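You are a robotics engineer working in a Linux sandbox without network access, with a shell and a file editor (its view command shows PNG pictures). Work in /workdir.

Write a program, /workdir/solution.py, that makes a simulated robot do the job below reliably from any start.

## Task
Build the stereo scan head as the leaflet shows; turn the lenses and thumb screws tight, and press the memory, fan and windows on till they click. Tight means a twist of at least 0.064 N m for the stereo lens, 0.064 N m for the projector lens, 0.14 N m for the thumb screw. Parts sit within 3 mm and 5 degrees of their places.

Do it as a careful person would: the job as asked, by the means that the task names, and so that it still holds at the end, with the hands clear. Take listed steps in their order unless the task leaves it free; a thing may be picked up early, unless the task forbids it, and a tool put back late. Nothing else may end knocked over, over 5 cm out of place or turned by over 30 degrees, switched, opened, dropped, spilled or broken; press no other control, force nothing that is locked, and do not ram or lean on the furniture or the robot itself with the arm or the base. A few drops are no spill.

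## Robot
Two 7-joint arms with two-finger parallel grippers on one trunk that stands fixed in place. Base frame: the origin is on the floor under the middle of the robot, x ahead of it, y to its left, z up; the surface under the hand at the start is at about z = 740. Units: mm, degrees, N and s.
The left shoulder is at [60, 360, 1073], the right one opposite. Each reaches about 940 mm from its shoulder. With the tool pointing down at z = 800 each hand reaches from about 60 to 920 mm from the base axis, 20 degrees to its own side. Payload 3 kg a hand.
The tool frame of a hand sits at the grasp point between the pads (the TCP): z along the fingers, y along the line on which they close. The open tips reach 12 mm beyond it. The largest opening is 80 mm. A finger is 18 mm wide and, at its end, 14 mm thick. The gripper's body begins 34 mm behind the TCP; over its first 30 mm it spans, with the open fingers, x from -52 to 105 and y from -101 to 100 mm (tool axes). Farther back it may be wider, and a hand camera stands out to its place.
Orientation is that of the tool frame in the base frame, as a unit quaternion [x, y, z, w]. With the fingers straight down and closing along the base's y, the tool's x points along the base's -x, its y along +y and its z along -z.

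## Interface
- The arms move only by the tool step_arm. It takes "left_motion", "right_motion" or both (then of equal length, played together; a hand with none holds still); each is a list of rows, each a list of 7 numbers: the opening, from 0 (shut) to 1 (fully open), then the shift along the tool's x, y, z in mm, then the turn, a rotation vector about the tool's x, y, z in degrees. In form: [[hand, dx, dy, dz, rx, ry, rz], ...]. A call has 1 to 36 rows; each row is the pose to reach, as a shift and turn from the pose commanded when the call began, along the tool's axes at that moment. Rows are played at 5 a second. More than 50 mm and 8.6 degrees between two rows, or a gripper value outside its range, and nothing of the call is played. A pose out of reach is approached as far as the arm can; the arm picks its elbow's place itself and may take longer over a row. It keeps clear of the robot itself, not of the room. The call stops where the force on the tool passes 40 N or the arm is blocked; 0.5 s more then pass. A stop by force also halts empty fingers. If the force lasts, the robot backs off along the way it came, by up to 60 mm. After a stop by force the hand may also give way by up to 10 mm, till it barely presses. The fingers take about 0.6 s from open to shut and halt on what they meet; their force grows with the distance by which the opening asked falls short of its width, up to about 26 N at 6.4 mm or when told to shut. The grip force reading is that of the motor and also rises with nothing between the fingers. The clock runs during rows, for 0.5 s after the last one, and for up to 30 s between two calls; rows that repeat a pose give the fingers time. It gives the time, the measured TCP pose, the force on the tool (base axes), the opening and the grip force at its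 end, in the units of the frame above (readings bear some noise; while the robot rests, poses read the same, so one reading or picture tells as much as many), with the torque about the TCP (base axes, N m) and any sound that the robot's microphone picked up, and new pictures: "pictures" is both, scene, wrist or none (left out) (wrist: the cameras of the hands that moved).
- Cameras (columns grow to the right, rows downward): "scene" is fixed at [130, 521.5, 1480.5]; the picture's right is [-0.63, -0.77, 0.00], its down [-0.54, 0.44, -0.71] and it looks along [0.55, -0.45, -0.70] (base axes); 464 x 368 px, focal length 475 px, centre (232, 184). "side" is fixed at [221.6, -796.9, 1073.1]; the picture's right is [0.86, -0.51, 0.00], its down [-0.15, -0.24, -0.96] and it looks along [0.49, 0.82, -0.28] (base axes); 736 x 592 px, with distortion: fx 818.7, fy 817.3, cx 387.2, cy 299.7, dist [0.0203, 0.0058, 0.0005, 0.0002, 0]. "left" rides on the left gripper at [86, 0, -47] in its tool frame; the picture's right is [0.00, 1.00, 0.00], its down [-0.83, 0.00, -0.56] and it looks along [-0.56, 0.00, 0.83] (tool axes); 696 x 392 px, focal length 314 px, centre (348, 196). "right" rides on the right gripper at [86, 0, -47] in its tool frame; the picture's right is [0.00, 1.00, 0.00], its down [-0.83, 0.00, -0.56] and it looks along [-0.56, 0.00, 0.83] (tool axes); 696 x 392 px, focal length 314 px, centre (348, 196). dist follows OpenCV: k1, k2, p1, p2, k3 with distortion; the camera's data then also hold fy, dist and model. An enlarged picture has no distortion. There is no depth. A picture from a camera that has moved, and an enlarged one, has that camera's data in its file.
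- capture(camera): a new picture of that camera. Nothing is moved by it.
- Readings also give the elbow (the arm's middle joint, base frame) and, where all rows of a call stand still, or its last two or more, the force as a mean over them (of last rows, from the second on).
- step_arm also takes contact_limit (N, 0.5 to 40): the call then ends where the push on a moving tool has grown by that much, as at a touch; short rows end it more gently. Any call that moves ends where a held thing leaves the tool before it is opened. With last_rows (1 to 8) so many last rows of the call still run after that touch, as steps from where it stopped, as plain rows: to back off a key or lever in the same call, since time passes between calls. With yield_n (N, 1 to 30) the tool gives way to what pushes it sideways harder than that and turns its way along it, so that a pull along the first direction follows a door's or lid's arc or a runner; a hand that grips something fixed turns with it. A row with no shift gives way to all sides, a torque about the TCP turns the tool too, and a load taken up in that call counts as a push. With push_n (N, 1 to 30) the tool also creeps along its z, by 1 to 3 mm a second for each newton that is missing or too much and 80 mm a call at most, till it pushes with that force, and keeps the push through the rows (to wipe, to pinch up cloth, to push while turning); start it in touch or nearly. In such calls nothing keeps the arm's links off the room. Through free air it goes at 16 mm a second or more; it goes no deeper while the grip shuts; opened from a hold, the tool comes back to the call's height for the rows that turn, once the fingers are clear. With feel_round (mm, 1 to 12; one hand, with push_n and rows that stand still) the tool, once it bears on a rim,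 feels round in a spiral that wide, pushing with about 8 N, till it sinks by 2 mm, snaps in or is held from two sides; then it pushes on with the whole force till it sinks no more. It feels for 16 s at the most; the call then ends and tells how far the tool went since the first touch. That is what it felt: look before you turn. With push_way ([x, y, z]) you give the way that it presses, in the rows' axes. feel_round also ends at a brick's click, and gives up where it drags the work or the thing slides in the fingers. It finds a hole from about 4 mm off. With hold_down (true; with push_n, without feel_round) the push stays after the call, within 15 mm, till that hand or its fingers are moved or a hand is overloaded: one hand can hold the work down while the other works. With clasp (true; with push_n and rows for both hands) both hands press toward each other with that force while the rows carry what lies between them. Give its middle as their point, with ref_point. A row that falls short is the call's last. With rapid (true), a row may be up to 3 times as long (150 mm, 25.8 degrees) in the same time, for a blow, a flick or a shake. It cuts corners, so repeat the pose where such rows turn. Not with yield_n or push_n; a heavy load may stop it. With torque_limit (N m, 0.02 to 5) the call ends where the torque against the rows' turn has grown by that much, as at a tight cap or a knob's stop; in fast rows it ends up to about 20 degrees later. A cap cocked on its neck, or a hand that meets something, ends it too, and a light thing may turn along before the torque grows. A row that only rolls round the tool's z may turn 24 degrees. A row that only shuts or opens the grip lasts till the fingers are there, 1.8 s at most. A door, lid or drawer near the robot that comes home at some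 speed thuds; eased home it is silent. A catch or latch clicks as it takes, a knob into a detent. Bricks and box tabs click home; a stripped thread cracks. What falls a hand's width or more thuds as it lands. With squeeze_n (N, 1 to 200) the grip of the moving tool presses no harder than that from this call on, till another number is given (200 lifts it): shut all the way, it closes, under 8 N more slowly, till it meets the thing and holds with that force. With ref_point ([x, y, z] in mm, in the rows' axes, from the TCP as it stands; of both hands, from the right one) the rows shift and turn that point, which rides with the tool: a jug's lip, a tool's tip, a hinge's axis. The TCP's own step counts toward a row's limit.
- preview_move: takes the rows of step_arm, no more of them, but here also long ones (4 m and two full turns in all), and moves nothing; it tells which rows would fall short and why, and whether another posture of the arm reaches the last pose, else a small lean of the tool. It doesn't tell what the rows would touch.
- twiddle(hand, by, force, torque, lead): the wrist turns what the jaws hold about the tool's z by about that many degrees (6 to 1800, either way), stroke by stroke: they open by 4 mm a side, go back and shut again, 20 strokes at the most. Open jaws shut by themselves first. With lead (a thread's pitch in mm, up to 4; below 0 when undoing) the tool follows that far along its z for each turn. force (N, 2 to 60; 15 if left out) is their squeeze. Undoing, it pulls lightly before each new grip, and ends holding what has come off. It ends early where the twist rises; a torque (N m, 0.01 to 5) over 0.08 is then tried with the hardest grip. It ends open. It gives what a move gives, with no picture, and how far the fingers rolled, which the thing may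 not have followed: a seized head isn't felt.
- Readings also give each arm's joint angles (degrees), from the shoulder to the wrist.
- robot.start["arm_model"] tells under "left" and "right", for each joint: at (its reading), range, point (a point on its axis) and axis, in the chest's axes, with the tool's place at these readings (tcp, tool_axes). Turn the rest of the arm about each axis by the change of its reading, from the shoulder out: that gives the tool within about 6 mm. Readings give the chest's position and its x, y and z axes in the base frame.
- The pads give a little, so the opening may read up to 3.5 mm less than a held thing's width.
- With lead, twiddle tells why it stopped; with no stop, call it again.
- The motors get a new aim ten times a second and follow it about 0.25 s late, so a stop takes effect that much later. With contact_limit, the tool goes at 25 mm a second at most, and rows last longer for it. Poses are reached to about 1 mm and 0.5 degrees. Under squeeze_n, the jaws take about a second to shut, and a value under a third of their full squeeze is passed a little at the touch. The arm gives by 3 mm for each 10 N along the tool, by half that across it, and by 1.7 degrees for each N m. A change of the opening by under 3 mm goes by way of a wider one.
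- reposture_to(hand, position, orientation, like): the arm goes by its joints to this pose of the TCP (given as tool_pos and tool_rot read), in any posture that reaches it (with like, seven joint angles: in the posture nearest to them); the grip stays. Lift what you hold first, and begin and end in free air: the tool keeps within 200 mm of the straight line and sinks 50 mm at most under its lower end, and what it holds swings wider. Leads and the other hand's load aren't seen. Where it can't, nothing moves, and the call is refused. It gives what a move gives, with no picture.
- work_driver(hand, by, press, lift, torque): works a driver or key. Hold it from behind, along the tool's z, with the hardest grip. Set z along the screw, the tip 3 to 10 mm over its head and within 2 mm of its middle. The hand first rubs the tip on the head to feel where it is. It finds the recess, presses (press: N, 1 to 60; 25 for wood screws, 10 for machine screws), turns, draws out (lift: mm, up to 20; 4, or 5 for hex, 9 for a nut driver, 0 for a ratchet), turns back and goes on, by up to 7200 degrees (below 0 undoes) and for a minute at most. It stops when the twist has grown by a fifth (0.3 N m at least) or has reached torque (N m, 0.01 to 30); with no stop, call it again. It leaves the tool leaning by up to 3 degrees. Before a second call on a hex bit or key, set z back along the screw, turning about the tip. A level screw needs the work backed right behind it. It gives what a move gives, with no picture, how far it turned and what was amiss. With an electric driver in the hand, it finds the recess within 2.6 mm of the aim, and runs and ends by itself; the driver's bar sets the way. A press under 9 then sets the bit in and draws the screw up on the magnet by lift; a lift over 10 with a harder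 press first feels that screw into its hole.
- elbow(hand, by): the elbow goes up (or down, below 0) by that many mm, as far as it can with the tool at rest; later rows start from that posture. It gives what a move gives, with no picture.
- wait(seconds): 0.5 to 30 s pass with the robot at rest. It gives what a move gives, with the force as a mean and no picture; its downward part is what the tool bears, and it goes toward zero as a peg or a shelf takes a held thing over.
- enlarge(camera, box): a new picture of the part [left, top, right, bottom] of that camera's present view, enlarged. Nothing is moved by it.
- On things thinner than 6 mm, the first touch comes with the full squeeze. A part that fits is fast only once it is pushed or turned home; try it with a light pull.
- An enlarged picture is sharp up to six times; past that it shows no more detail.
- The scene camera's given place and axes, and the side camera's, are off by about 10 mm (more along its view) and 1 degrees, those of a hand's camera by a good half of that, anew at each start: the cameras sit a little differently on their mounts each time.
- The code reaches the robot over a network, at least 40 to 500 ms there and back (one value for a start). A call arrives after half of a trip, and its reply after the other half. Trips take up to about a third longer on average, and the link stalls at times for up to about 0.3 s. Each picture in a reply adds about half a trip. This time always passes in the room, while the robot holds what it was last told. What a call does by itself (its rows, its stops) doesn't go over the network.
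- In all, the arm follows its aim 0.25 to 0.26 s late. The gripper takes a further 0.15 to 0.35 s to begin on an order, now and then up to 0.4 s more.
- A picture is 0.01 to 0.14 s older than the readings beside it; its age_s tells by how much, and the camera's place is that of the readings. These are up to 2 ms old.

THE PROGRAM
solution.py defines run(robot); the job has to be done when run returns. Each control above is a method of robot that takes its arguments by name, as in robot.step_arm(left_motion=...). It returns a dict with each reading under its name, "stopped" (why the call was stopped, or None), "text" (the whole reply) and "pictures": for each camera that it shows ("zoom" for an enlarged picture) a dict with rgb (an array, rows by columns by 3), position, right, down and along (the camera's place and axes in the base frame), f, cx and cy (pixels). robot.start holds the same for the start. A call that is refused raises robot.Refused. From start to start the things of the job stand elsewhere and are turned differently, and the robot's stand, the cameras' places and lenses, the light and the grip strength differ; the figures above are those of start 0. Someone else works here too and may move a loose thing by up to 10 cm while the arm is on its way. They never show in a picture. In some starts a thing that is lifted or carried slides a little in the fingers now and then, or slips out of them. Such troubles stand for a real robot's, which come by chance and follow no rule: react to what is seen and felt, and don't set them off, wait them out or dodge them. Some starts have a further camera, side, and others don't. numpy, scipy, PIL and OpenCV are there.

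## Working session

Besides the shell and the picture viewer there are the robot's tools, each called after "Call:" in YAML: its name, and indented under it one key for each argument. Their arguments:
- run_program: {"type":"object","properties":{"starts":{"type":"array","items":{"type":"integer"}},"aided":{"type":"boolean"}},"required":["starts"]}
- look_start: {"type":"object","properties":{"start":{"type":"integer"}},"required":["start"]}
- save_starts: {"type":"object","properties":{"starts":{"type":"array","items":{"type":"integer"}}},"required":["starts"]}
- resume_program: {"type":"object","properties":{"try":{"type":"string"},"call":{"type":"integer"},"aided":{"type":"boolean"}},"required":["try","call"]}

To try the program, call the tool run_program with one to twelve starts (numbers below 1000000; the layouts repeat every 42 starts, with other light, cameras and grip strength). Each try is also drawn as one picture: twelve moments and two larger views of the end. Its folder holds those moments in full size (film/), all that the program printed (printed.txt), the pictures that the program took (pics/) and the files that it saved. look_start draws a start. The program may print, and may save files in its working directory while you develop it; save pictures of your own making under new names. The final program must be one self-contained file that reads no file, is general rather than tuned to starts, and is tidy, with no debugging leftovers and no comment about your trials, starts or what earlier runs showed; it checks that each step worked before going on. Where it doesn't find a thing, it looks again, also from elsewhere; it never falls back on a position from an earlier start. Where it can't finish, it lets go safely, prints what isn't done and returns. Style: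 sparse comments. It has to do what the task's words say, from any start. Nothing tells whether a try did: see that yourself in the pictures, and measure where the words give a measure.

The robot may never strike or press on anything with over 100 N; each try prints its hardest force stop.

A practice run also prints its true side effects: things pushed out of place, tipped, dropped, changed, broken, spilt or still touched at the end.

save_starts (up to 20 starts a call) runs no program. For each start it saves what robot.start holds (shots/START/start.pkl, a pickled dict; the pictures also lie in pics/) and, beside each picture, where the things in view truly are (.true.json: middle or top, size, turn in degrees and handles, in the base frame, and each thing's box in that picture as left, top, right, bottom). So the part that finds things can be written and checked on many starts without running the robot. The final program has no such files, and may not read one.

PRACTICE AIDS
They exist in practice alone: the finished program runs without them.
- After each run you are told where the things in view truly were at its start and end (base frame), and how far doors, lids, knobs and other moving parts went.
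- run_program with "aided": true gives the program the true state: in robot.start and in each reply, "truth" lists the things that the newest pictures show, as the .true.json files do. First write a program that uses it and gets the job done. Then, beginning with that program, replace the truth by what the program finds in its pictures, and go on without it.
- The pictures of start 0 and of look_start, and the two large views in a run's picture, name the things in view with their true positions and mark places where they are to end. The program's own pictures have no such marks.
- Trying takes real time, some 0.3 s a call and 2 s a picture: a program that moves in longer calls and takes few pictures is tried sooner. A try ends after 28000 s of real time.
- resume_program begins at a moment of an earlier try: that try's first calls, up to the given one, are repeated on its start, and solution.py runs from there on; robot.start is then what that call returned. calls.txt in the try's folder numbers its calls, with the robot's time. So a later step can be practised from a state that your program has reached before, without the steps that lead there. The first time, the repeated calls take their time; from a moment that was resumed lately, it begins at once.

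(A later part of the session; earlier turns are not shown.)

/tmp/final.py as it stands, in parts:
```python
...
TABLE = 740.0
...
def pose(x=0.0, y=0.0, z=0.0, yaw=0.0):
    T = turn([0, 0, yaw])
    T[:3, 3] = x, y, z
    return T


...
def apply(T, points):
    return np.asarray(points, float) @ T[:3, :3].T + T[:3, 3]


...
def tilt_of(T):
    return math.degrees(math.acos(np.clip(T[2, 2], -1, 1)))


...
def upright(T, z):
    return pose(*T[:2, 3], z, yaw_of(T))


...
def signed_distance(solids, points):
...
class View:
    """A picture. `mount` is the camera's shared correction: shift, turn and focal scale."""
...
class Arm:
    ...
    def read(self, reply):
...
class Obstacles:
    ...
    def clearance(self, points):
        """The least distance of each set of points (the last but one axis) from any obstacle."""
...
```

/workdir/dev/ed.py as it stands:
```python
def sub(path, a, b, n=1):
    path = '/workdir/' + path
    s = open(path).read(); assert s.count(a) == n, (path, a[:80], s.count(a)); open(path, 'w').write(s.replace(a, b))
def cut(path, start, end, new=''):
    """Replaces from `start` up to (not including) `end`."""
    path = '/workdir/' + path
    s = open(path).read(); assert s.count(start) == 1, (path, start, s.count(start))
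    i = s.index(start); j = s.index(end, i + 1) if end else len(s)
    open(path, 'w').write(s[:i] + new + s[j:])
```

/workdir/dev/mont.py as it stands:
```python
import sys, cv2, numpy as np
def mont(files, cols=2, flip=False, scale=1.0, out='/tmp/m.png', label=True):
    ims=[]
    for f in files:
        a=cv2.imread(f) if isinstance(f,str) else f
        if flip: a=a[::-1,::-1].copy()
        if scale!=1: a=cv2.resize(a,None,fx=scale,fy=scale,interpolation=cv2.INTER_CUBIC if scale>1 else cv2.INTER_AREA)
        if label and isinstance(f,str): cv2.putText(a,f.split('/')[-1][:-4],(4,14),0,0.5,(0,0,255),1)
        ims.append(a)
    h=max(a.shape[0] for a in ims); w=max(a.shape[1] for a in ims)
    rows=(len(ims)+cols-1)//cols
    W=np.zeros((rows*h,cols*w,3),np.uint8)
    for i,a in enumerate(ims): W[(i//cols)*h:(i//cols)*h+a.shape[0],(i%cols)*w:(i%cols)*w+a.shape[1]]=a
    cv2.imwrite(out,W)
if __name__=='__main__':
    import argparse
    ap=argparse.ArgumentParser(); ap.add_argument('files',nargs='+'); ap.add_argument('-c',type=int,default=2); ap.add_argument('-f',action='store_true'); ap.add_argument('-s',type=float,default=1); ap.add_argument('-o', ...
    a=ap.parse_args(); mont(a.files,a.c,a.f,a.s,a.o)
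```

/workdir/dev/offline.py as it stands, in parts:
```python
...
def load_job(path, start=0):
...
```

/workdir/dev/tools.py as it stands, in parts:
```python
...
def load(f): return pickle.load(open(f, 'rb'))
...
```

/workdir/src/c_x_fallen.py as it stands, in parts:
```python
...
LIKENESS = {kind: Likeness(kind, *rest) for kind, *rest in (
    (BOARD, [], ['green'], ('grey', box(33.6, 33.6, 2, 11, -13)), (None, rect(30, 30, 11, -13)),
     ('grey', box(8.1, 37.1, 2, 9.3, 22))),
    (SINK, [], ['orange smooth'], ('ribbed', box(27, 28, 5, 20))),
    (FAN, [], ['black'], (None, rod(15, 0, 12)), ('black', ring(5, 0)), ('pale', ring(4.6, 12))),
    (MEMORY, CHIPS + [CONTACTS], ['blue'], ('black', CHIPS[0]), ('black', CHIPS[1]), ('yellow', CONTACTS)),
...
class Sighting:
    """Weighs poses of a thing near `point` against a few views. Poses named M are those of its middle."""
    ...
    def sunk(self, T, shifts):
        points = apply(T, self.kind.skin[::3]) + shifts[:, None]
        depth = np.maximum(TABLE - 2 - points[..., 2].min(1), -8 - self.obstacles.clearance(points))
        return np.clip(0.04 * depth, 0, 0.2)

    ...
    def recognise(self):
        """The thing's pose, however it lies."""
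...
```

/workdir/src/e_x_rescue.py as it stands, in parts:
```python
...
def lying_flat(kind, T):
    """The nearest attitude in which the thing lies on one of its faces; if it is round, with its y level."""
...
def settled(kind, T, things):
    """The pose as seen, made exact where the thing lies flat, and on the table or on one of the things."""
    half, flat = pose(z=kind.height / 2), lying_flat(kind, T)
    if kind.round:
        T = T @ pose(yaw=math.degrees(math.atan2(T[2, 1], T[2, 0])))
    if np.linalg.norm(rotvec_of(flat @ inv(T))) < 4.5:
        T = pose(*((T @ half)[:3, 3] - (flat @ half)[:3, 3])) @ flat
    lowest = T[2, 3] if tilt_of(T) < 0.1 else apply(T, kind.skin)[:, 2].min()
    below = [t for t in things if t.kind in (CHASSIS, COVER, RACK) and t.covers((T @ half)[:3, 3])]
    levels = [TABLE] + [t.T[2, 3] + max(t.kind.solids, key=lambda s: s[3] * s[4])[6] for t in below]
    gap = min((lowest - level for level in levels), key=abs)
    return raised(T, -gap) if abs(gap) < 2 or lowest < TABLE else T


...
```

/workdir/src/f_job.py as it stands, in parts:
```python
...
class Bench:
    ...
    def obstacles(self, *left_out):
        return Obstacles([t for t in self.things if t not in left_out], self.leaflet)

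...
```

Call:
run_program:
  starts: [84,85,86,87,88,89]

```text
start 84: the program ran to its end; ended at 767 s after 338 calls; force stops 0; side effects: none; picture: runs/039_start84/film.png
truly, at the start (base frame, mm): scanner chassis middle [696.0, 22.0, 782.0], turned -97.0 degrees; processor board middle [798.0, 235.0, 746.0], turned -90.0 degrees; copper heat sink middle [526.0, 221.0, 750.0], turned -88.0 degrees; camera module middle [567.0, -158.0, 756.0], turned -91.0 degrees; camera module middle [574.0, -298.0, 756.0], turned -72.0 degrees; pattern projector middle [528.0, -381.0, 755.0], turned -105.0 degrees; stripe slide middle [627.0, -261.0, 748.0], turned -71.0 degrees; texture camera middle [815.0, -314.0, 768.0], turned -99.0 degrees; drying cartridge middle [636.0, -391.0, 755.0], turned -91.0 degrees; scanner cover middle [858.0, -14.0, 776.0], turned -99.0 degrees; cooling fan middle [674.0, 274.0, 746.0], turned -79.0 degrees; memory module middle [874.0, 284.0, 770.0], turned -98.0 degrees; stereo lens middle [685.0, -259.0, 757.0], turned -107.0 degrees; stereo lens middle [666.0, -332.0, 757.0], turned -110.0 degrees; projector lens middle [781.0, -251.0, 757.0], turned -111.0 degrees; thumb screw middle [884.0, 359.0, 758.0], turned -98.0 degrees
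truly, at the end (base frame, mm): scanner chassis middle [696.0, 22.0, 782.0], turned -97.0 degrees; processor board middle [798.0, 235.0, 746.0], turned -90.0 degrees; copper heat sink middle [526.0, 221.0, 750.0], turned -88.0 degrees; camera module middle [567.0, -158.0, 756.0], turned -91.0 degrees; camera module middle [574.0, -298.0, 756.0], turned -72.0 degrees; pattern projector middle [528.0, -381.0, 755.0], turned -105.0 degrees; stripe slide middle [627.0, -261.0, 748.0], turned -71.0 degrees; texture camera middle [815.0, -314.0, 768.0], turned -99.0 degrees; drying cartridge middle [636.0, -391.0, 755.0], turned -91.0 degrees; scanner cover middle [696.0, 22.0, 792.0], turned -97.0 degrees; cooling fan middle [674.0, 274.0, 746.0], turned -79.0 degrees; memory module middle [874.0, 284.0, 770.0], turned -98.0 degrees; stereo lens middle [685.0, -259.0, 757.0], turned -107.0 degrees; stereo lens middle [666.0, -332.0, 757.0], turned -110.0 degrees; projector lens middle [781.0, -251.0, 757.0], turned -111.0 degrees; thumb screw middle [883.0, 359.0, 758.0], turned -98.0 degrees
Looking again, because dropped on purpose.
failed left screw the thumb screw is nowhere to be seen
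Looking again, because dropped on purpose.
Looking again, because dropped on purpose.

start 85: the program ran to its end; ended at 881 s after 366 calls; force stops 0; side effects: none; picture: runs/039_start85/film.png
truly, at the start (base frame, mm): scanner chassis middle [694.0, 23.0, 782.0], turned -87.0 degrees; processor board middle [650.0, 308.0, 746.0], turned -90.0 degrees; copper heat sink middle [571.0, 206.0, 750.0], turned -76.0 degrees; camera module middle [580.0, -262.0, 756.0], turned -110.0 degrees; camera module middle [545.0, -341.0, 756.0], turned -82.0 degrees; pattern projector middle [650.0, -434.0, 755.0], turned -109.0 degrees; stripe slide middle [731.0, -370.0, 748.0], turned -107.0 degrees; texture camera middle [663.0, -286.0, 768.0], turned -64.0 degrees; drying cartridge middle [776.0, -395.0, 755.0], turned -58.0 degrees; scanner cover middle [826.0, 38.0, 776.0], turned -87.0 degrees; cooling fan middle [566.0, 277.0, 746.0], turned -120.0 degrees; memory module middle [831.0, 279.0, 770.0], turned -100.0 degrees; stereo lens middle [732.0, -241.0, 757.0], turned -96.0 degrees; stereo lens middle [784.0, -334.0, 757.0], turned -61.0 degrees; projector lens middle [605.0, -182.0, 757.0], turned -51.0 degrees; thumb screw middle [843.0, 353.0, 758.0], turned -100.0 degrees
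truly, at the end (base frame, mm): scanner chassis middle [694.0, 23.0, 782.0], turned -87.0 degrees; processor board middle [650.0, 308.0, 746.0], turned -90.0 degrees; copper heat sink middle [571.0, 206.0, 750.0], turned -76.0 degrees; camera module middle [580.0, -262.0, 756.0], turned -110.0 degrees; camera module middle [545.0, -341.0, 756.0], turned -82.0 degrees; pattern projector middle [650.0, -434.0, 755.0], turned -109.0 degrees; stripe slide middle [731.0, -370.0, 748.0], turned -107.0 degrees; texture camera middle [663.0, -286.0, 768.0], turned -64.0 degrees; drying cartridge middle [776.0, -395.0, 755.0], turned -58.0 degrees; scanner cover middle [695.0, 23.0, 792.0], turned -87.0 degrees; cooling fan middle [566.0, 277.0, 746.0], turned -120.0 degrees; memory module middle [831.0, 279.0, 770.0], turned -100.0 degrees; stereo lens middle [732.0, -241.0, 757.0], turned -96.0 degrees; stereo lens middle [784.0, -334.0, 757.0], turned -61.0 degrees; projector lens middle [602.0, -185.0, 757.0], turned -54.0 degrees; thumb screw middle [844.0, 354.0, 758.0], turned -100.0 degrees
Looking again, because dropped on purpose.
failed left screw the thumb screw is nowhere to be seen
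Looking again, because dropped on purpose.
Looking again, because the white window is not where it was.
Looking again, because dropped on purpose.
Looking again, because the green window has left the fingers.

start 86: the program ran to its end; ended at 1253 s after 515 calls; force stops 0; side effects: none; picture: runs/039_start86/film.png
truly, at the start (base frame, mm): scanner chassis middle [694.0, -20.0, 782.0], turned -100.0 degrees; processor board middle [669.0, 277.0, 746.0], turned -74.0 degrees; copper heat sink middle [545.0, 195.0, 750.0], turned -72.0 degrees; camera module middle [518.0, -253.0, 756.0], turned -96.0 degrees; camera module middle [529.0, -342.0, 756.0], turned -69.0 degrees; pattern projector middle [615.0, -393.0, 755.0], turned -71.0 degrees; stripe slide middle [577.0, -301.0, 748.0], turned -106.0 degrees; texture camera middle [793.0, -340.0, 768.0], turned -116.0 degrees; drying cartridge middle [845.0, -297.0, 755.0], turned -99.0 degrees; scanner cover middle [858.0, 14.0, 776.0], turned -91.0 degrees; cooling fan middle [535.0, 280.0, 746.0], turned -102.0 degrees; memory module middle [842.0, 254.0, 770.0], turned -106.0 degrees; stereo lens middle [552.0, -192.0, 757.0], turned -99.0 degrees; stereo lens middle [659.0, -288.0, 757.0], turned -96.0 degrees; projector lens middle [782.0, -261.0, 757.0], turned -82.0 degrees; thumb screw middle [863.0, 327.0, 758.0], turned -106.0 degrees
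truly, at the end (base frame, mm): scanner chassis middle [694.0, -20.0, 782.0], turned -100.0 degrees; processor board middle [669.0, 278.0, 746.0], turned -74.0 degrees; copper heat sink middle [545.0, 195.0, 750.0], turned -72.0 degrees; camera module middle [518.0, -253.0, 756.0], turned -96.0 degrees; camera module middle [529.0, -342.0, 756.0], turned -69.0 degrees; pattern projector middle [615.0, -393.0, 755.0], turned -71.0 degrees; stripe slide middle [577.0, -301.0, 748.0], turned -106.0 degrees; texture camera middle [793.0, -340.0, 768.0], turned -116.0 degrees; drying cartridge middle [845.0, -297.0, 755.0], turned -99.0 degrees; scanner cover middle [694.0, -20.0, 792.0], turned -100.0 degrees; cooling fan middle [535.0, 280.0, 746.0], turned -102.0 degrees; memory module middle [843.0, 253.0, 770.0], turned -106.0 degrees; stereo lens middle [552.0, -192.0, 757.0], turned -99.0 degrees; stereo lens middle [659.0, -288.0, 757.0], turned -96.0 degrees; projector lens middle [782.0, -261.0, 757.0], turned -82.0 degrees; thumb screw middle [864.0, 326.0, 758.0], turned -106.0 degrees
Looking again, because dropped on purpose.
failed left screw the thumb screw is nowhere to be seen
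Looking again, because the fingers met something at the thumb screw.
failed right screw the thumb screw is nowhere to be seen
Looking again, because dropped on purpose.

start 87: the program ran to its end; ended at 675 s after 289 calls; force stops 0; side effects: none; picture: runs/039_start87/film.png
truly, at the start (base frame, mm): scanner chassis middle [715.0, 19.0, 782.0], turned -92.0 degrees; processor board middle [661.0, 288.0, 746.0], turned -80.0 degrees; copper heat sink middle [529.0, 162.0, 750.0], turned -111.0 degrees; camera module middle [600.0, -108.0, 756.0], turned -105.0 degrees; camera module middle [561.0, -262.0, 756.0], turned -92.0 degrees; pattern projector middle [691.0, -445.0, 755.0], turned -81.0 degrees; stripe slide middle [674.0, -356.0, 748.0], turned -109.0 degrees; texture camera middle [823.0, -327.0, 768.0], turned -99.0 degrees; drying cartridge middle [779.0, -318.0, 755.0], turned -103.0 degrees; scanner cover middle [857.0, 7.0, 776.0], turned -94.0 degrees; cooling fan middle [528.0, 270.0, 746.0], turned -70.0 degrees; memory module middle [820.0, 314.0, 770.0], turned -92.0 degrees; stereo lens middle [635.0, -167.0, 757.0], turned -69.0 degrees; stereo lens middle [709.0, -236.0, 757.0], turned -86.0 degrees; projector lens middle [824.0, -252.0, 757.0], turned -88.0 degrees; thumb screw middle [823.0, 390.0, 758.0], turned -92.0 degrees
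truly, at the end (base frame, mm): scanner chassis middle [715.0, 19.0, 782.0], turned -92.0 degrees; processor board middle [661.0, 288.0, 746.0], turned -80.0 degrees; copper heat sink middle [529.0, 162.0, 750.0], turned -111.0 degrees; camera module middle [600.0, -108.0, 756.0], turned -105.0 degrees; camera module middle [561.0, -262.0, 756.0], turned -92.0 degrees; pattern projector middle [691.0, -445.0, 755.0], turned -81.0 degrees; stripe slide middle [674.0, -356.0, 748.0], turned -109.0 degrees; texture camera middle [823.0, -327.0, 768.0], turned -99.0 degrees; drying cartridge middle [779.0, -318.0, 755.0], turned -103.0 degrees; scanner cover middle [715.0, 18.0, 792.0], turned -92.0 degrees; cooling fan middle [528.0, 270.0, 746.0], turned -70.0 degrees; memory module middle [820.0, 314.0, 770.0], turned -92.0 degrees; stereo lens middle [635.0, -167.0, 757.0], turned -69.0 degrees; stereo lens middle [709.0, -236.0, 757.0], turned -86.0 degrees; projector lens middle [824.0, -252.0, 757.0], turned -88.0 degrees; thumb screw middle [720.0, 189.0, 834.0], turned -104.0 degrees
Looking again, because dropped on purpose.
Looking again, because dropped on purpose.
Looking again, because dropped on purpose.

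start 88: the program ran to its end; ended at 693 s after 319 calls; force stops 0; side effects: none; picture: runs/039_start88/film.png
truly, at the start (base frame, mm): scanner chassis middle [649.0, 16.0, 782.0], turned -89.0 degrees; processor board middle [729.0, 226.0, 746.0], turned -93.0 degrees; copper heat sink middle [551.0, 164.0, 750.0], turned -115.0 degrees; camera module middle [535.0, -213.0, 756.0], turned -121.0 degrees; camera module middle [675.0, -300.0, 756.0], turned -100.0 degrees; pattern projector middle [592.0, -410.0, 755.0], turned -60.0 degrees; stripe slide middle [655.0, -391.0, 748.0], turned -71.0 degrees; texture camera middle [608.0, -215.0, 768.0], turned -57.0 degrees; drying cartridge middle [777.0, -312.0, 755.0], turned -118.0 degrees; scanner cover middle [844.0, 8.0, 776.0], turned -83.0 degrees; cooling fan middle [523.0, 247.0, 746.0], turned -100.0 degrees; memory module middle [818.0, 268.0, 770.0], turned -127.0 degrees; stereo lens middle [564.0, -154.0, 757.0], turned -63.0 degrees; stereo lens middle [728.0, -243.0, 757.0], turned -68.0 degrees; projector lens middle [729.0, -137.0, 757.0], turned -73.0 degrees; thumb screw middle [864.0, 329.0, 758.0], turned -127.0 degrees
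truly, at the end (base frame, mm): scanner chassis middle [649.0, 16.0, 782.0], turned -90.0 degrees; processor board middle [729.0, 226.0, 746.0], turned -93.0 degrees; copper heat sink middle [551.0, 164.0, 750.0], turned -115.0 degrees; camera module middle [535.0, -213.0, 756.0], turned -121.0 degrees; camera module middle [675.0, -300.0, 756.0], turned -100.0 degrees; pattern projector middle [592.0, -410.0, 755.0], turned -60.0 degrees; stripe slide middle [655.0, -391.0, 748.0], turned -71.0 degrees; texture camera middle [608.0, -215.0, 768.0], turned -57.0 degrees; drying cartridge middle [777.0, -312.0, 755.0], turned -118.0 degrees; scanner cover middle [648.0, 16.0, 792.0], turned -90.0 degrees; cooling fan middle [523.0, 247.0, 746.0], turned -100.0 degrees; memory module middle [819.0, 267.0, 770.0], turned -127.0 degrees; stereo lens middle [564.0, -154.0, 757.0], turned -63.0 degrees; stereo lens middle [728.0, -243.0, 757.0], turned -68.0 degrees; projector lens middle [729.0, -137.0, 757.0], turned -73.0 degrees; thumb screw middle [650.0, -154.0, 834.0], turned 26.0 degrees
Looking again, because dropped on purpose.
Looking again, because dropped on purpose.
Looking again, because dropped on purpose.

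start 89: the program ran to its end; ended at 990 s after 426 calls; force stops 0; side effects: none; picture: runs/039_start89/film.png
truly, at the start (base frame, mm): scanner chassis middle [694.0, -2.0, 782.0], turned -82.0 degrees; processor board middle [681.0, 249.0, 746.0], turned -98.0 degrees; copper heat sink middle [596.0, 112.0, 750.0], turned -88.0 degrees; camera module middle [534.0, -216.0, 756.0], turned -101.0 degrees; camera module middle [520.0, -265.0, 756.0], turned -95.0 degrees; pattern projector middle [540.0, -406.0, 755.0], turned -123.0 degrees; stripe slide middle [635.0, -388.0, 748.0], turned -106.0 degrees; texture camera middle [801.0, -320.0, 768.0], turned -82.0 degrees; drying cartridge middle [849.0, -330.0, 755.0], turned -112.0 degrees; scanner cover middle [829.0, -106.0, 776.0], turned -89.0 degrees; cooling fan middle [547.0, 187.0, 746.0], turned -94.0 degrees; memory module middle [871.0, 253.0, 770.0], turned -58.0 degrees; stereo lens middle [572.0, -167.0, 757.0], turned -93.0 degrees; stereo lens middle [693.0, -238.0, 757.0], turned -89.0 degrees; projector lens middle [745.0, -233.0, 757.0], turned -90.0 degrees; thumb screw middle [831.0, 318.0, 758.0], turned -58.0 degrees
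truly, at the end (base frame, mm): scanner chassis middle [694.0, -2.0, 782.0], turned -82.0 degrees; processor board middle [681.0, 249.0, 746.0], turned -98.0 degrees; copper heat sink middle [596.0, 112.0, 750.0], turned -88.0 degrees; camera module middle [534.0, -216.0, 756.0], turned -101.0 degrees; camera module middle [520.0, -265.0, 756.0], turned -95.0 degrees; pattern projector middle [540.0, -406.0, 755.0], turned -123.0 degrees; stripe slide middle [635.0, -388.0, 748.0], turned -106.0 degrees; texture camera middle [801.0, -320.0, 768.0], turned -82.0 degrees; drying cartridge middle [849.0, -330.0, 755.0], turned -112.0 degrees; scanner cover middle [694.0, -2.0, 792.0], turned -82.0 degrees; cooling fan middle [547.0, 187.0, 746.0], turned -94.0 degrees; memory module middle [871.0, 253.0, 770.0], turned -58.0 degrees; stereo lens middle [572.0, -167.0, 757.0], turned -93.0 degrees; stereo lens middle [693.0, -238.0, 757.0], turned -89.0 degrees; projector lens middle [745.0, -233.0, 757.0], turned -90.0 degrees; thumb screw middle [831.0, 319.0, 758.0], turned -58.0 degrees
Looking again, because the cover has left the fingers.
Looking again, because dropped on purpose.
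Looking again, because the thumb screw is not where it was.
failed left screw the thumb screw is nowhere to be seen
Looking again, because dropped on purpose.
Looking again, because the thumb screw is not where it was.
Looking again, because dropped on purpose.
```

```bash
cd /workdir; for s in 84 85 86 89; do echo == $s; sed -n '/checkpoint cover/,$p' runs/039_start$s/log.txt | grep -E "^DROP|^LOST|place thumb|sighting thumb|picture s|screw /|rack|still there|UNTIGHT" | cut -c1-150 | head -32; done
```

```text
== 84
left screw / thumb screw final left 6.31 [ 1.98 -1.98 31.42] (array([  9.09, -11.93,   0.  ]), 37.30638631345289) 7 21.20 None
DROP 0.00 thumb screw [882.47 358.58 798.5 ] 0.12
LOST dropped on purpose
   place thumb screw 0.38 [888.47 352.58 760.  ]
   sighting thumb screw 0.46 0.97 [888.2  365.55 742.87] 22.61
   picture s092 rejected
   place thumb screw 0.33 [804.47 388.58 748.  ]
   sighting thumb screw 0.25 0.86 [779.69 382.   768.94] 164.34
   picture s098 rejected
   sighting thumb screw 0.27 0.85 [769.59 382.55 767.8 ] 160.64
   picture s104 rejected
   place thumb screw 0.26 [876.47 376.58 742.  ]
   sighting thumb screw 0.41 0.96 [895.89 365.14 746.84] 36.98
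   picture s110 rejected
   sighting thumb screw 0.46 0.97 [889.94 364.84 742.94] 23.33
   picture s116 rejected
   place thumb screw 0.21 [750.47 220.58 754.  ]
   sighting thumb screw 0.19 0.84 [746.98 224.13 766.54] 138.28
   picture s122 rejected
   sighting thumb screw 0.21 0.90 [706.88 205.63 741.01] 46.08
   picture s128 rejected
   place thumb screw 0.23 [528. 200. 742.]
   sighting thumb screw 0.35 0.88 [531.77 227.26 749.23] 85.84
   picture s140 rejected
   place thumb screw 0.20 [564. 290. 742.]
   sighting thumb screw 0.15 0.75 [563.46 306.33 762.48] 130.01
   picture s146 rejected
   sighting thumb screw 0.17 0.78 [557.88 321.67 768.56] 135.13
   picture s152 rejected
   place thumb screw 0.18 [552. 224. 742.]
   sighting thumb screw 0.30 0.76 [533.52 232.37 765.77] 141.23
   picture s158 rejected
== 85
left screw / thumb screw final left 3.27 [-0.  -0.  29.5] (array([-0., -0.,  0.]), -54.68129610983232) 7 21.20 None
DROP 0.00 thumb screw [843.86 353.31 798.9 ] 0.11
LOST dropped on purpose
   place thumb screw 0.41 [855.86 347.31 760.  ]
   sighting thumb screw 0.42 0.96 [847.68 361.12 743.98] 23.80
   picture s090 rejected
   sighting thumb screw 0.43 0.97 [849.52 360.53 743.4 ] 24.12
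   picture s096 rejected
   place thumb screw 0.30 [837.86 371.31 748.  ]
   sighting thumb screw 0.45 0.94 [854.38 345.05 750.89] 43.57
   picture s102 rejected
   sighting thumb screw 0.43 0.97 [850.71 360.61 742.05] 22.97
   picture s108 rejected
   place thumb screw 0.29 [789.86 431.31 742.  ]
   sighting thumb screw 0.14 0.91 [789.   444.96 738.21] 30.73
   picture s114 rejected
   place thumb screw 0.23 [837.86 335.31 784.  ]
   sighting thumb screw 0.45 0.98 [849.54 360.38 742.72] 22.91
   picture s120 rejected
   sighting thumb screw 0.42 0.97 [850.54 360.7  742.94] 24.38
   picture s126 rejected
   place thumb screw 0.19 [732. 374. 754.]
   sighting thumb screw 0.20 0.88 [722.22 382.92 765.21] 167.09
   picture s138 rejected
   sighting thumb screw 0.23 0.87 [718.24 384.99 764.97] 160.66
   picture s144 rejected
   place thumb screw 0.17 [582. 260. 742.]
   sighting thumb screw 0.37 0.88 [582.91 273.26 766.43] 148.71
   picture s150 rejected
   place thumb screw 0.16 [648. 182. 760.]
   sighting thumb screw 0.21 0.90 [638.57 201.38 764.94] 142.33
   picture s156 rejected
== 86
left screw / thumb screw final left 4.40 [-0.7  -0.41 30.24] (array([-4.85, -1.2 ,  0.  ]), -76.10208798710096) 7 21.20 None
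DROP 0.00 thumb screw [852.3  289.38 799.  ] 0.19
LOST dropped on purpose
   place thumb screw 0.45 [954.3  193.38 748.  ]
   sighting thumb screw 0.19 0.91 [930.33 177.69 760.45] 119.86
   picture s197 rejected
   sighting thumb screw 0.21 0.86 [914.78 149.34 755.91] 97.14
   picture s201 rejected
   place thumb screw 0.44 [966.3  289.38 742.  ]
   sighting thumb screw 0.17 0.91 [927.45 264.39 756.8 ] 105.45
   picture s207 rejected
   sighting thumb screw 0.16 0.91 [927.15 262.69 756.94] 113.08
   picture s213 rejected
   place thumb screw 0.41 [864.3  289.38 760.  ]
   sighting thumb screw 0.40 0.92 [860.51 287.81 749.4 ] 18.82
   picture s219 rejected
   sighting thumb screw 0.41 0.93 [860.81 287.84 749.73] 20.29
   picture s225 rejected
   place thumb screw 0.39 [954.3  241.38 748.  ]
   sighting thumb screw 0.19 0.91 [911.71 208.25 759.43] 115.27
   picture s231 rejected
   sighting thumb screw 0.12 0.92 [927.53 255.53 756.84] 110.35
   picture s237 rejected
   place thumb screw 0.23 [666.   8. 796.]
   sighting thumb screw 0.39 0.67 [671.4  -17.03 805.12] 128.87
   picture s249 rejected
   sighting thumb screw 0.30 0.70 [665.21 -24.69 807.19] 129.20
   picture s256 rejected
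   place thumb screw 0.18 [660. -28. 790.]
   sighting thumb screw 0.43 0.64 [669.86 -28.77 805.96] 122.41
   picture s262 rejected
   place thumb screw 0.16 [480. 158. 748.]
== 89
left screw / thumb screw final left 3.16 [-0.   0.  29.5] (array([-0., -0.,  0.]), -57.92072977764795) 7 21.20 None
DROP 0.00 thumb screw [830.73 319.2  804.4 ] 0.11
LOST dropped on purpose
   place thumb screw 0.44 [842.73 313.2  760.  ]
   sighting thumb screw 0.36 0.94 [835.86 330.37 742.83] 29.06
   picture s121 rejected
   place thumb screw 0.29 [878.73 295.2  748.  ]
   sighting thumb screw 0.45 0.94 [862.76 283.05 750.46] 23.17
   picture s127 rejected
   sighting thumb screw 0.45 0.95 [847.   324.71 746.06] 40.62
   picture s133 rejected
   place thumb screw 0.29 [854.73 337.2  742.  ]
   sighting thumb screw 0.53 0.96 [839.88 316.84 749.73] 20.95
   picture s139 accepted
left screw / thumb screw final left 3.17 [ 1.94  0.   29.84] (array([-2.78, -9.61,  0.  ]), -16.14997303218478) 7 21.20 None
   still there 0.76 4.81
LOST the thumb screw is not where it was
   rack 0.65 [870.47 253.07 740.  ] -58.11 [870.22 253.49 740.  ] -57.92
   place thumb screw 0.42 [841.69 318.05 760.  ]
   sighting thumb screw 0.36 0.94 [836.72 329.95 743.28] 29.37
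   picture s161 rejected
   place thumb screw 0.31 [841.69 348.05 772.  ]
   sighting thumb screw 0.48 0.92 [827.97 316.2  749.55] 2.91
   picture s167 rejected
   sighting thumb screw 0.36 0.95 [835.28 328.29 742.73] 25.60
   picture s173 rejected
   place thumb screw 0.27 [871.69 306.05 742.  ]
   sighting thumb screw 0.45 0.94 [845.95 304.29 751.04] 56.72
   picture s179 rejected
   sighting thumb screw 0.38 0.95 [831.89 326.78 743.27] 19.90
   picture s185 rejected
   place thumb screw 0.26 [877.69 378.05 742.  ]
```

```bash
cd /workdir; python3 dev/mont.py runs/039_start84/s092.jpg runs/039_start85/s090.jpg runs/039_start86/s219.jpg runs/039_start89/s139.jpg -c 1 -s 1
```

```text
(no output)
```

View /tmp/m.png

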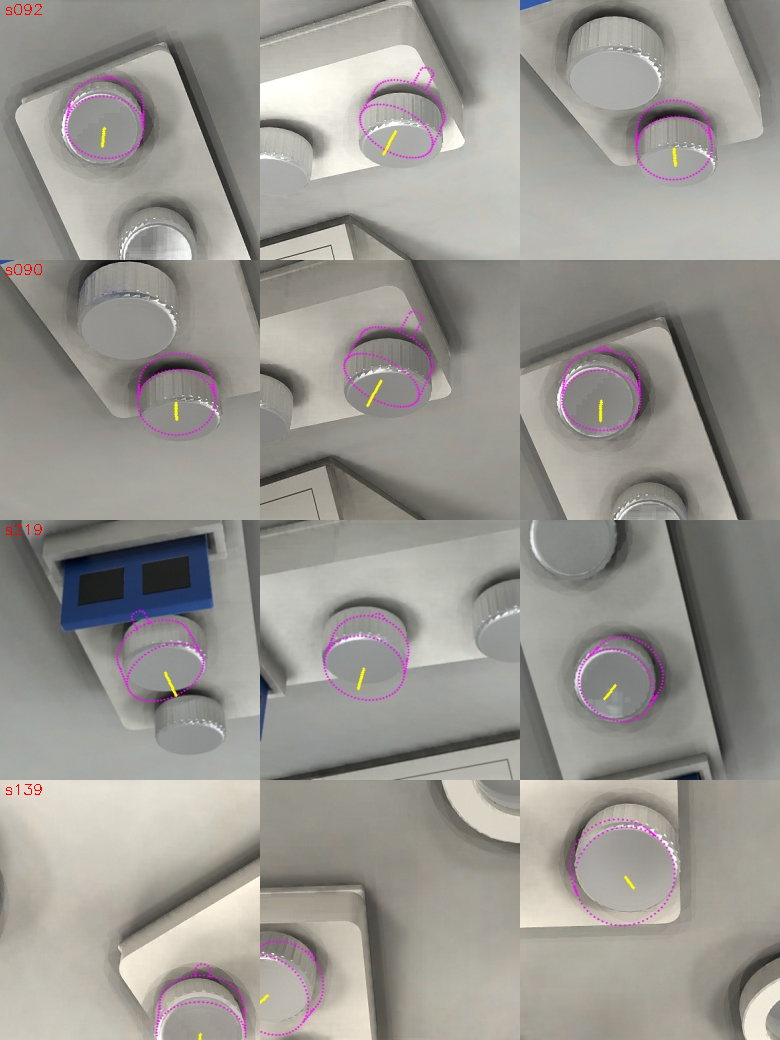

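```bash
cd /workdir; cat src/b_vision.py
```

```text
# ---------------------------------------------------------------- edge models

def box(w, d, z0, z1, x=0.0, y=0.0):
    return 'box', x, y, w / 2, d / 2, z0, z1


def rod(r, z0, z1, x=0.0, y=0.0):
    return 'rod', x, y, r, r, z0, z1


def rect(w, d, z, x=0.0, y=0.0):
    return box(w, d, z, z, x, y)


def ring(r, z, x=0.0, y=0.0):
    return rod(r, z, z, x, y)


def line(a, b, gap):
    a, b = np.array(a, float), np.array(b, float)
    length = np.linalg.norm(b - a)
    trim = min(1.2, length / 4)
    n = int(np.clip((length - 2 * trim) / gap, 3, 40)) + 1 if length > 2.5 else 0
    along = unit(b - a)
    return a + np.outer(trim + (np.arange(n) + 0.5) / max(n, 1) * (length - 2 * trim), along), np.tile(along, (n, 1))


def outline(shape, z, gap):
    kind, x, y, a, b = shape[:5]
    if kind == 'rod':
        n = max(12, int(2 * math.pi * a / gap))
        t = (np.arange(n) + 0.5) * 2 * math.pi / n
        return [(np.c_[x + a * np.cos(t), y + a * np.sin(t), np.full(n, z)], np.c_[-np.sin(t), np.cos(t), 0 * t])]
    c = [(x - a, y - b, z), (x + a, y - b, z), (x + a, y + b, z), (x - a, y + b, z)]
    return [line(c[i], c[(i + 1) % 4], gap) for i in range(4)]


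def signed_distance(solids, points):
    def corner(p, q):
        return np.hypot(np.maximum(p, 0), np.maximum(q, 0)) + np.minimum(np.maximum(p, q), 0)
    least = np.inf
    for kind, x, y, a, b, z0, z1 in solids:
        dx, dy, dz = (np.abs(points[..., i] - middle) for i, middle in enumerate((x, y, (z0 + z1) / 2)))
        aside = np.hypot(dx, dy) - a if kind == 'rod' else corner(dx - a, dy - b)
        least = np.minimum(least, corner(aside, dz - (z1 - z0) / 2))
    return least


def hidden(shape, points, eye, shrink=0.25):
    """Which points the solid hides from the eye."""
    kind, x, y, a, b, z0, z1 = shape
    o = points - [x, y, (z0 + z1) / 2]
    d = eye - points
    d = np.where(np.abs(d) < 1e-6, 1e-6, d)
    half = np.array([a, b, (z1 - z0) / 2]) - shrink
    t0, t1 = (-half - o) / d, (half - o) / d
    near, far = np.minimum(t0, t1).max(-1), np.maximum(t0, t1).min(-1)
    if kind == 'rod':
        qa, qb = (d[..., :2] ** 2).sum(-1), (o[..., :2] * d[..., :2]).sum(-1)
        root = np.sqrt(np.maximum(qb ** 2 - qa * ((o[..., :2] ** 2).sum(-1) - half[0] ** 2), 0))
        near, far = np.maximum(near, (-qb - root) / qa), np.minimum(far, (-qb + root) / qa)
    return (far > near + 1e-9) & (far > 0) & (near < 1)


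def unhidden(points, eye, blockers):
    seen = np.ones(np.shape(points)[:-1], bool)
    for T, solids in blockers:
        local, local_eye = apply(inv(T), points), apply(inv(T), eye)
        for s in solids:
            seen &= ~hidden(s, local, local_eye, 0)
    return seen


class Model:
    """Solids and flat marks. Those in `mute` only hide what lies behind them."""

    def __init__(self, shapes, mute=(), gap=2.0):
        self.shapes, self.gap = list(shapes), gap
        self.solids = [s for s in list(shapes) + list(mute) if s[6] > s[5]]
        self.fixed = []
        for s in self.shapes:
            kind, x, y, a, b, z0, z1 = s
            parts = outline(s, z1, gap)
            if z1 > z0:
                parts += outline(s, z0, gap)
                if kind == 'box':
                    parts += [line((x + i * a, y + j * b, z0), (x + i * a, y + j * b, z1), gap)
                              for i in (-1, 1) for j in (-1, 1)]
            self.fixed.append(parts)

    def edges(self, eye):
        points, ways = [], []
        for s, parts in zip(self.shapes, self.fixed):
            kind, x, y, r, _, z0, z1 = s
            if kind == 'rod' and z1 > z0:
                towards = math.atan2(eye[1] - y, eye[0] - x)
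                aside = math.acos(min(1, r / max(math.hypot(eye[0] - x, eye[1] - y), 1e-6)))
                feet = [(x + r * math.cos(t), y + r * math.sin(t)) for t in (towards - aside, towards + aside)]
                parts = parts + [line((*f, z0), (*f, z1), self.gap) for f in feet]
            for p, w in parts:
                points.append(p)
                ways.append(w)
        points, ways = np.concatenate(points), np.concatenate(ways)
        seen = np.linalg.norm(np.cross(ways, unit(eye - points)), axis=1) > 0.25
        for s in self.solids:
            seen &= ~hidden(s, points, eye)
        return points[seen], ways[seen]


# ---------------------------------------------------------------- pictures

TONES = np.float32([[9, 20, 11], [9, -20, 11], [9, 0, -22]])  # brightness and two colour differences


def sample(image, uv):
    flat = np.asarray(uv, np.float32).reshape(-1, 2)
    padded = np.resize(flat, (len(flat) // 1000 + 1, 1000, 2))
    out = cv2.remap(image, padded, None, cv2.INTER_LINEAR, borderMode=cv2.BORDER_REPLICATE)
    return out.reshape((-1,) + image.shape[2:])[:len(flat)].reshape(uv.shape[:-1] + image.shape[2:])


class View:
    """A picture. `mount` is the camera's shared correction: shift, turn and focal scale."""

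    def __init__(self, picture, mount, blockers=()):
        self.rgb = picture['rgb'].astype(np.float32)
        self.tone = cv2.GaussianBlur(np.sqrt(self.rgb + 8) @ TONES, (0, 0), 0.7)
        self.given = np.eye(4)
        axes = np.array([picture['right'], picture['down'], picture['along']]).T
        self.given[:3, :3] = Rotation.from_matrix(axes).as_matrix()
        self.given[:3, 3] = picture['position']
        self.focal, self.centre = picture['f'], np.array([picture['cx'], picture['cy']]) - 0.5
        self.size = np.array(self.rgb.shape[1::-1])
        self.mount, self.blockers, self.masks, self.cameras = mount, list(blockers), {}, {}

    def colours_only(self):
        view = copy.copy(self)
        view.tone = self.tone * np.float32([0, 1, 1])
        return view

    @property
    def camera(self):
        key = self.mount.tobytes()
        if key not in self.cameras:
            self.cameras[key] = nudge(self.given, self.mount)
        return self.cameras[key]

    def hsv(self):
        """Hue, saturation and value, with the table taken as a grey of value 1."""
        pixels = self.rgb[::4, ::4].reshape(-1, 3)
        pale = pixels[np.ptp(pixels, axis=1) < 0.25 * pixels.max(1)]
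        grey = np.median(pale if len(pale) > 50 else pixels, axis=0)
        return cv2.split(cv2.cvtColor(cv2.blur(self.rgb, (2, 2)) / grey.astype(np.float32), cv2.COLOR_RGB2HSV))

    @property
    def f(self):
        return self.focal * (1 + self.mount[6])

    def project(self, points):
        q = apply(inv(self.camera), points)
        return self.centre + self.f * q[..., :2] / np.maximum(q[..., 2:], 1.0)

    def on_plane(self, uv, z):
        C, flat = self.camera, (np.asarray(uv) - self.centre) / self.f
        ray = np.concatenate([flat, np.ones_like(flat[..., :1])], -1) @ C[:3, :3].T
        return C[:3, 3] + ray * (z - C[2, 3]) / np.minimum(ray[..., 2:], -1e-3)

    def shows(self, points):
        uv = self.project(points)
        inside = ((uv > 3) & (uv < self.size - 4)).all(-1)
        return inside & unhidden(points, self.camera[:3, 3], self.blockers)


# ---------------------------------------------------------------- fitting

class Edges:
    """A model's visible edge points in a view, with their pixels and the pixels' normals."""

    def __init__(self, model, T, view):
        C = view.camera
        points, ways = model.edges(apply(inv(T), C[:3, 3]))
        self.all = len(points)
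        points, ways = apply(T, points), ways @ T[:3, :3].T
        seen = view.shows(points)
        self.view, self.points = view, points[seen]
        self.uv = view.project(self.points)
        self.way = unit(view.project(self.points + 0.1 * ways[seen]) - self.uv)
        self.normal = self.way[:, ::-1] * [1, -1]
        self.scale = view.f / np.maximum(apply(inv(C), self.points)[:, 2], 1.0)

    def match(self, reach):
        """Looks along each normal for the picture's edge, up to `reach` mm away."""
        span = np.maximum(reach * self.scale, 1.5)
        n = int(min(2 * span.max(), 40)) + 2 if len(span) else 3
        steps = np.linspace(-1, 1, 2 * n + 1)
        at = self.uv[:, None] + (span[:, None] * steps)[..., None] * self.normal[:, None]
        slope = 0
        for side in (-1.2, 0, 1.2):
            p = at + side * self.way[:, None]
            half = 0.75 * self.normal[:, None]
            slope = slope + sample(self.view.tone, p + half) - sample(self.view.tone, p - half)
        slope = np.linalg.norm(slope, axis=-1) / 3
        inner = slope[:, 1:-1]
        peak = (inner >= slope[:, :-2]) & (inner > slope[:, 2:])
        worth = peak * inner / (inner + 15) * np.exp(-1.2 * steps[1:-1] ** 2)
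        k, rows = worth.argmax(1) + 1, np.arange(len(span))
        a, b, c = slope[rows, k - 1], slope[rows, k], slope[rows, k + 1]
        sub = np.clip((a - c) / (2 * np.minimum(a - 2 * b + c, -1e-6)), -0.5, 0.5)
        self.found = self.uv + ((steps[k] + sub / n) * span)[:, None] * self.normal
        self.weight = peak[rows, k - 1] * b ** 2 / (b ** 2 + 8 ** 2)
        return self

    def linearise(self, T):
        """Misses in mm and their derivatives by the thing's pose and by the camera's mount."""
        C, f = self.view.camera, self.view.f
        q = apply(inv(C), self.points)
        flat = q[:, :2] / q[:, 2:]
        miss = ((self.found - self.view.centre - f * flat) * self.normal).sum(1) / self.scale
        radial = (flat * self.normal).sum(1)
        g = np.c_[self.normal, -radial]
        by_mount = np.c_[-g, -np.cross(q, g), radial * q[:, 2]]
        g = g @ C[:3, :3].T @ T[:3, :3]
        return miss, np.c_[g, np.cross(apply(inv(T), self.points), g)], by_mount

    def trust(self, miss, reach):
        width = np.maximum(0.35 * reach, 0.5 / self.scale)
        return self.weight / (1 + (miss / width) ** 2) ** 2 / (0.3 ** 2 + (0.6 / self.scale) ** 2)


FLAT = np.array([20, 20, 1e-3, 1e-5, 1e-5, 0.5])


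def fit(model, T, views, free=FLAT, plane=None, reaches=(2.5, 1.5, 1.0, 0.7)):
    """Refines the pose; `free` is how far it may go along and about the axes of `plane`, else the level ones."""
    plane = pose(*T[:3, 3], yaw_of(T)) if plane is None else plane
    rest, gone = inv(plane) @ T, np.zeros(6)
    for reach in reaches:
        matches = [Edges(model, plane @ rest, v).match(reach) for v in views]
        terms = [m.linearise(plane) for m in matches]
        step = np.zeros(6)
        for _ in range(4):
            H = np.diag(1 / np.square(free))
            b = -H @ gone
            for m, (miss, J, _) in zip(matches, terms):
                w = m.trust(miss - J @ step, reach)
                H = H + (J.T * w) @ J
                b = b + (J.T * w) @ miss
            step = np.linalg.solve(H, b)
        plane, gone = nudge(plane, step), gone + step
    return plane @ rest


def support(model, T, views):
    """The share of the model's visible edges that the pictures bear out, and the share that is in view."""
    good = seen = every = 0
    for v in views:
        m = Edges(model, T, v).match(0.9)
        miss = m.linearise(T)[0]
        good += (m.weight * np.exp(-(miss / np.maximum(0.6, 1.0 / m.scale)) ** 2)).sum()
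        seen, every = seen + len(miss), every + m.all
    return good / max(seen, 1), seen / max(every, 1)


def contrast(model, T, views, shifts, step, count=130):
    """For each of the shifts, `step` apart, how much the pictures change across the model's edges."""
    total, used = np.zeros(len(shifts)), 1e-6
    for v in views:
        e = Edges(model, T, v)
        if len(e.uv):
            pick = np.unique(np.linspace(0, len(e.uv) - 1, count).astype(int))
            uv = v.project(e.points[pick] + shifts[:, None])
            half = max(0.9, 0.6 * step * np.median(e.scale)) * e.normal[pick]
            slope = np.linalg.norm(sample(v.tone, uv + half) - sample(v.tone, uv - half), axis=-1)
            total, used = total + (slope / (slope + 25)).sum(1), used + len(pick)
    return total / used


def search(model, T, views, radius, step=1.0, yaws=(0,)):
    """The best of all level shifts up to `radius` and of the given turns about the vertical."""
    plane, axis = pose(*T[:3, 3], yaw_of(T)), np.arange(-radius, radius + step / 2, step)
    shifts = patch(axis, axis, [0]) @ plane[:3, :3].T
    turned = [plane @ pose(yaw=yaw) @ inv(plane) @ T for yaw in yaws]
    scores = np.array([contrast(model, A, views, shifts, step) for A in turned])
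    i, k = np.unravel_index(scores.argmax(), scores.shape)
    return pose(*shifts[k]) @ turned[i]


def adjust(model, T, views, reaches, alone=None):
    """Refines the views' camera mount together with the pose of a thing on the table.

    `alone` gives the poses at which each view by itself shows the thing, while the mount is still far off."""
    mount, prior = views[0].mount, 1 / np.square([8, 8, 10, 0.02, 0.02, 0.02, 0.01, 30, 30, 0.05])
    for reach in reaches:
        terms = []
        for view, A in zip(views, alone or [T] * len(views)):
            m = Edges(model, A, view).match(reach)
            m.points = apply(T @ inv(A), m.points)
            miss, by_pose, by_mount = m.linearise(T)
            terms.append((m, miss, np.c_[by_mount, by_pose[:, [0, 1, 5]]]))
        step = np.zeros(10)
        for k in range(6):
            H, b = np.diag(prior), -prior * np.r_[mount, 0, 0, 0]
            for m, miss, J in terms:
                w = m.trust(miss - J @ step, 40 / 2 ** k if alone else reach)
                H, b = H + (J.T * w) @ J, b + (J.T * w) @ miss
            step = np.linalg.solve(H, b)
        mount += step[:7]
        T, alone = nudge(T, [*step[7:9], 0, 0, 0, step[9]]), None
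    return T
```

```bash
cd /workdir; python3 - <<'E'
exec(open('dev/ed.py').read())
sub('src/c_x_fallen.py', """        points = apply(T, self.kind.skin[::3]) + shifts[:, None]
        depth = np.maximum(TABLE - 2 - points[..., 2].min(1), -8 - self.obstacles.clearance(points))
""", """        \"\"\"A penalty for lying in the table, or with more than a shaft in another thing.\"\"\"
        skin = self.kind.skin[::3]
        points, body = apply(T, skin) + shifts[:, None], signed_distance(self.kind.solids[:1], skin) < 0.1
        depth = np.maximum(TABLE - 2 - points[..., 2].min(1), -8 - self.obstacles.clearance(points[:, body]))
""")
sub('src/e_x_rescue.py', """    half, flat = pose(z=kind.height / 2), lying_flat(kind, T)
""", """    half, flat = pose(z=kind.height / 2), upright(T, 0) if tilt_of(T) < 5 else lying_flat(kind, T)
""")
E
cat > dev/t_again.py <<'E'
import os; os.environ['OMP_NUM_THREADS']=os.environ['OPENBLAS_NUM_THREADS']='1'
exec(open('/workdir/dev/offline.py').read())
import multiprocessing, time
def one(p):
    global note
    said = []; note = lambda *a: said.append(a)
    run, n = p.rsplit('/s', 1); n = int(n[:-4])
    ck = max(int(c.split('_')[-1][:-4]) for c in glob.glob(run + '/ck_*.pkl') if int(c.split('_')[-1][:-4]) < n)
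    job = load_job('%s/ck_%03d.pkl' % (run, ck))
    name, views, point, old = pickle.load(open(p, 'rb')); views = [View(*v) for v in views]
    kind = [k for k in LIKENESS if k.name == name][0]
    T = Sighting(kind, views, point, job.obstacles()).recognise()
    _, _, e, c, at, tilt = said[-1]
    s = '%s %s old %s %.0f new %.2f %.2f %s %.0f %s' % (p, name, old[:3, 3], tilt_of(old), e, c, at, tilt, 'rej' if T is None else 'ACC')
    if T is not None: T = settled(kind, T, job.things); s += ' %s %.1f' % (T[:3, 3], tilt_of(T))
    return s
with multiprocessing.Pool(2) as pool:
    for r in pool.imap(one, sys.argv[1:]): print(r, flush=True)
E
timeout 550 python3 dev/t_again.py runs/039_start84/s{092,098,110,116}.pkl runs/039_start85/s{090,096,102,108}.pkl runs/039_start86/s{219,225}.pkl runs/039_start89/s{121,127,133,139,161}.pkl
```

```text
runs/039_start84/s092.pkl thumb screw old [888.2  365.55 742.87] 23 new 0.62 0.94 [883.99 359.04 745.63] 1 ACC [883.99 359.04 745.63] 0.9
runs/039_start84/s098.pkl thumb screw old [779.69 382.   768.94] 164 new 0.25 0.86 [779.69 382.   768.94] 164 rej
runs/039_start84/s110.pkl thumb screw old [895.89 365.14 746.84] 37 new 0.63 0.91 [884.11 358.58 745.64] 1 ACC [884.11 358.58 745.64] 1.5
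runs/039_start84/s116.pkl thumb screw old [889.94 364.84 742.94] 23 new 0.60 0.93 [883.71 358.23 745.53] 2 ACC [883.71 358.23 745.53] 2.4
runs/039_start85/s090.pkl thumb screw old [847.68 361.12 743.98] 24 new 0.58 0.93 [844.57 353.98 746.54] 2 ACC [844.57 353.98 746.54] 1.9
runs/039_start85/s096.pkl thumb screw old [849.52 360.53 743.4 ] 24 new 0.59 0.93 [844.6  353.88 746.47] 2 ACC [844.6  353.88 746.47] 1.8
runs/039_start85/s102.pkl thumb screw old [854.38 345.05 750.89] 44 new 0.60 0.91 [844.4  353.24 746.09] 1 ACC [844.4  353.24 746.09] 1.5
runs/039_start85/s108.pkl thumb screw old [850.71 360.61 742.05] 23 new 0.59 0.93 [844.53 353.08 746.03] 2 ACC [844.53 353.08 746.03] 1.9
runs/039_start86/s219.pkl thumb screw old [860.51 287.81 749.4 ] 19 new 0.55 0.91 [852.93 289.88 746.18] 3 ACC [852.93 289.88 746.18] 3.3
runs/039_start86/s225.pkl thumb screw old [860.81 287.84 749.73] 20 new 0.52 0.92 [851.88 288.5  745.27] 2 ACC [851.88 288.5  745.27] 2.5
runs/039_start89/s121.pkl thumb screw old [835.86 330.37 742.83] 29 new 0.65 0.92 [831.   320.39 745.69] 3 ACC [831.   320.39 745.69] 2.5
runs/039_start89/s127.pkl thumb screw old [862.76 283.05 750.46] 23 new 0.52 0.95 [858.15 273.65 746.39] 33 ACC [858.15 273.65 746.39] 33.3
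runs/039_start89/s133.pkl thumb screw old [847.   324.71 746.06] 41 new 0.71 0.94 [831.3  319.45 746.11] 3 ACC [831.3  319.45 746.11] 2.7
runs/039_start89/s139.pkl thumb screw old [839.88 316.84 749.73] 21 new 0.70 0.95 [831.02 317.91 745.93] 3 ACC [831.02 317.91 745.93] 2.8
runs/039_start89/s161.pkl thumb screw old [836.72 329.95 743.28] 29 new 0.66 0.92 [831.74 319.48 745.79] 3 ACC [831.74 319.48 745.79] 3.1
```

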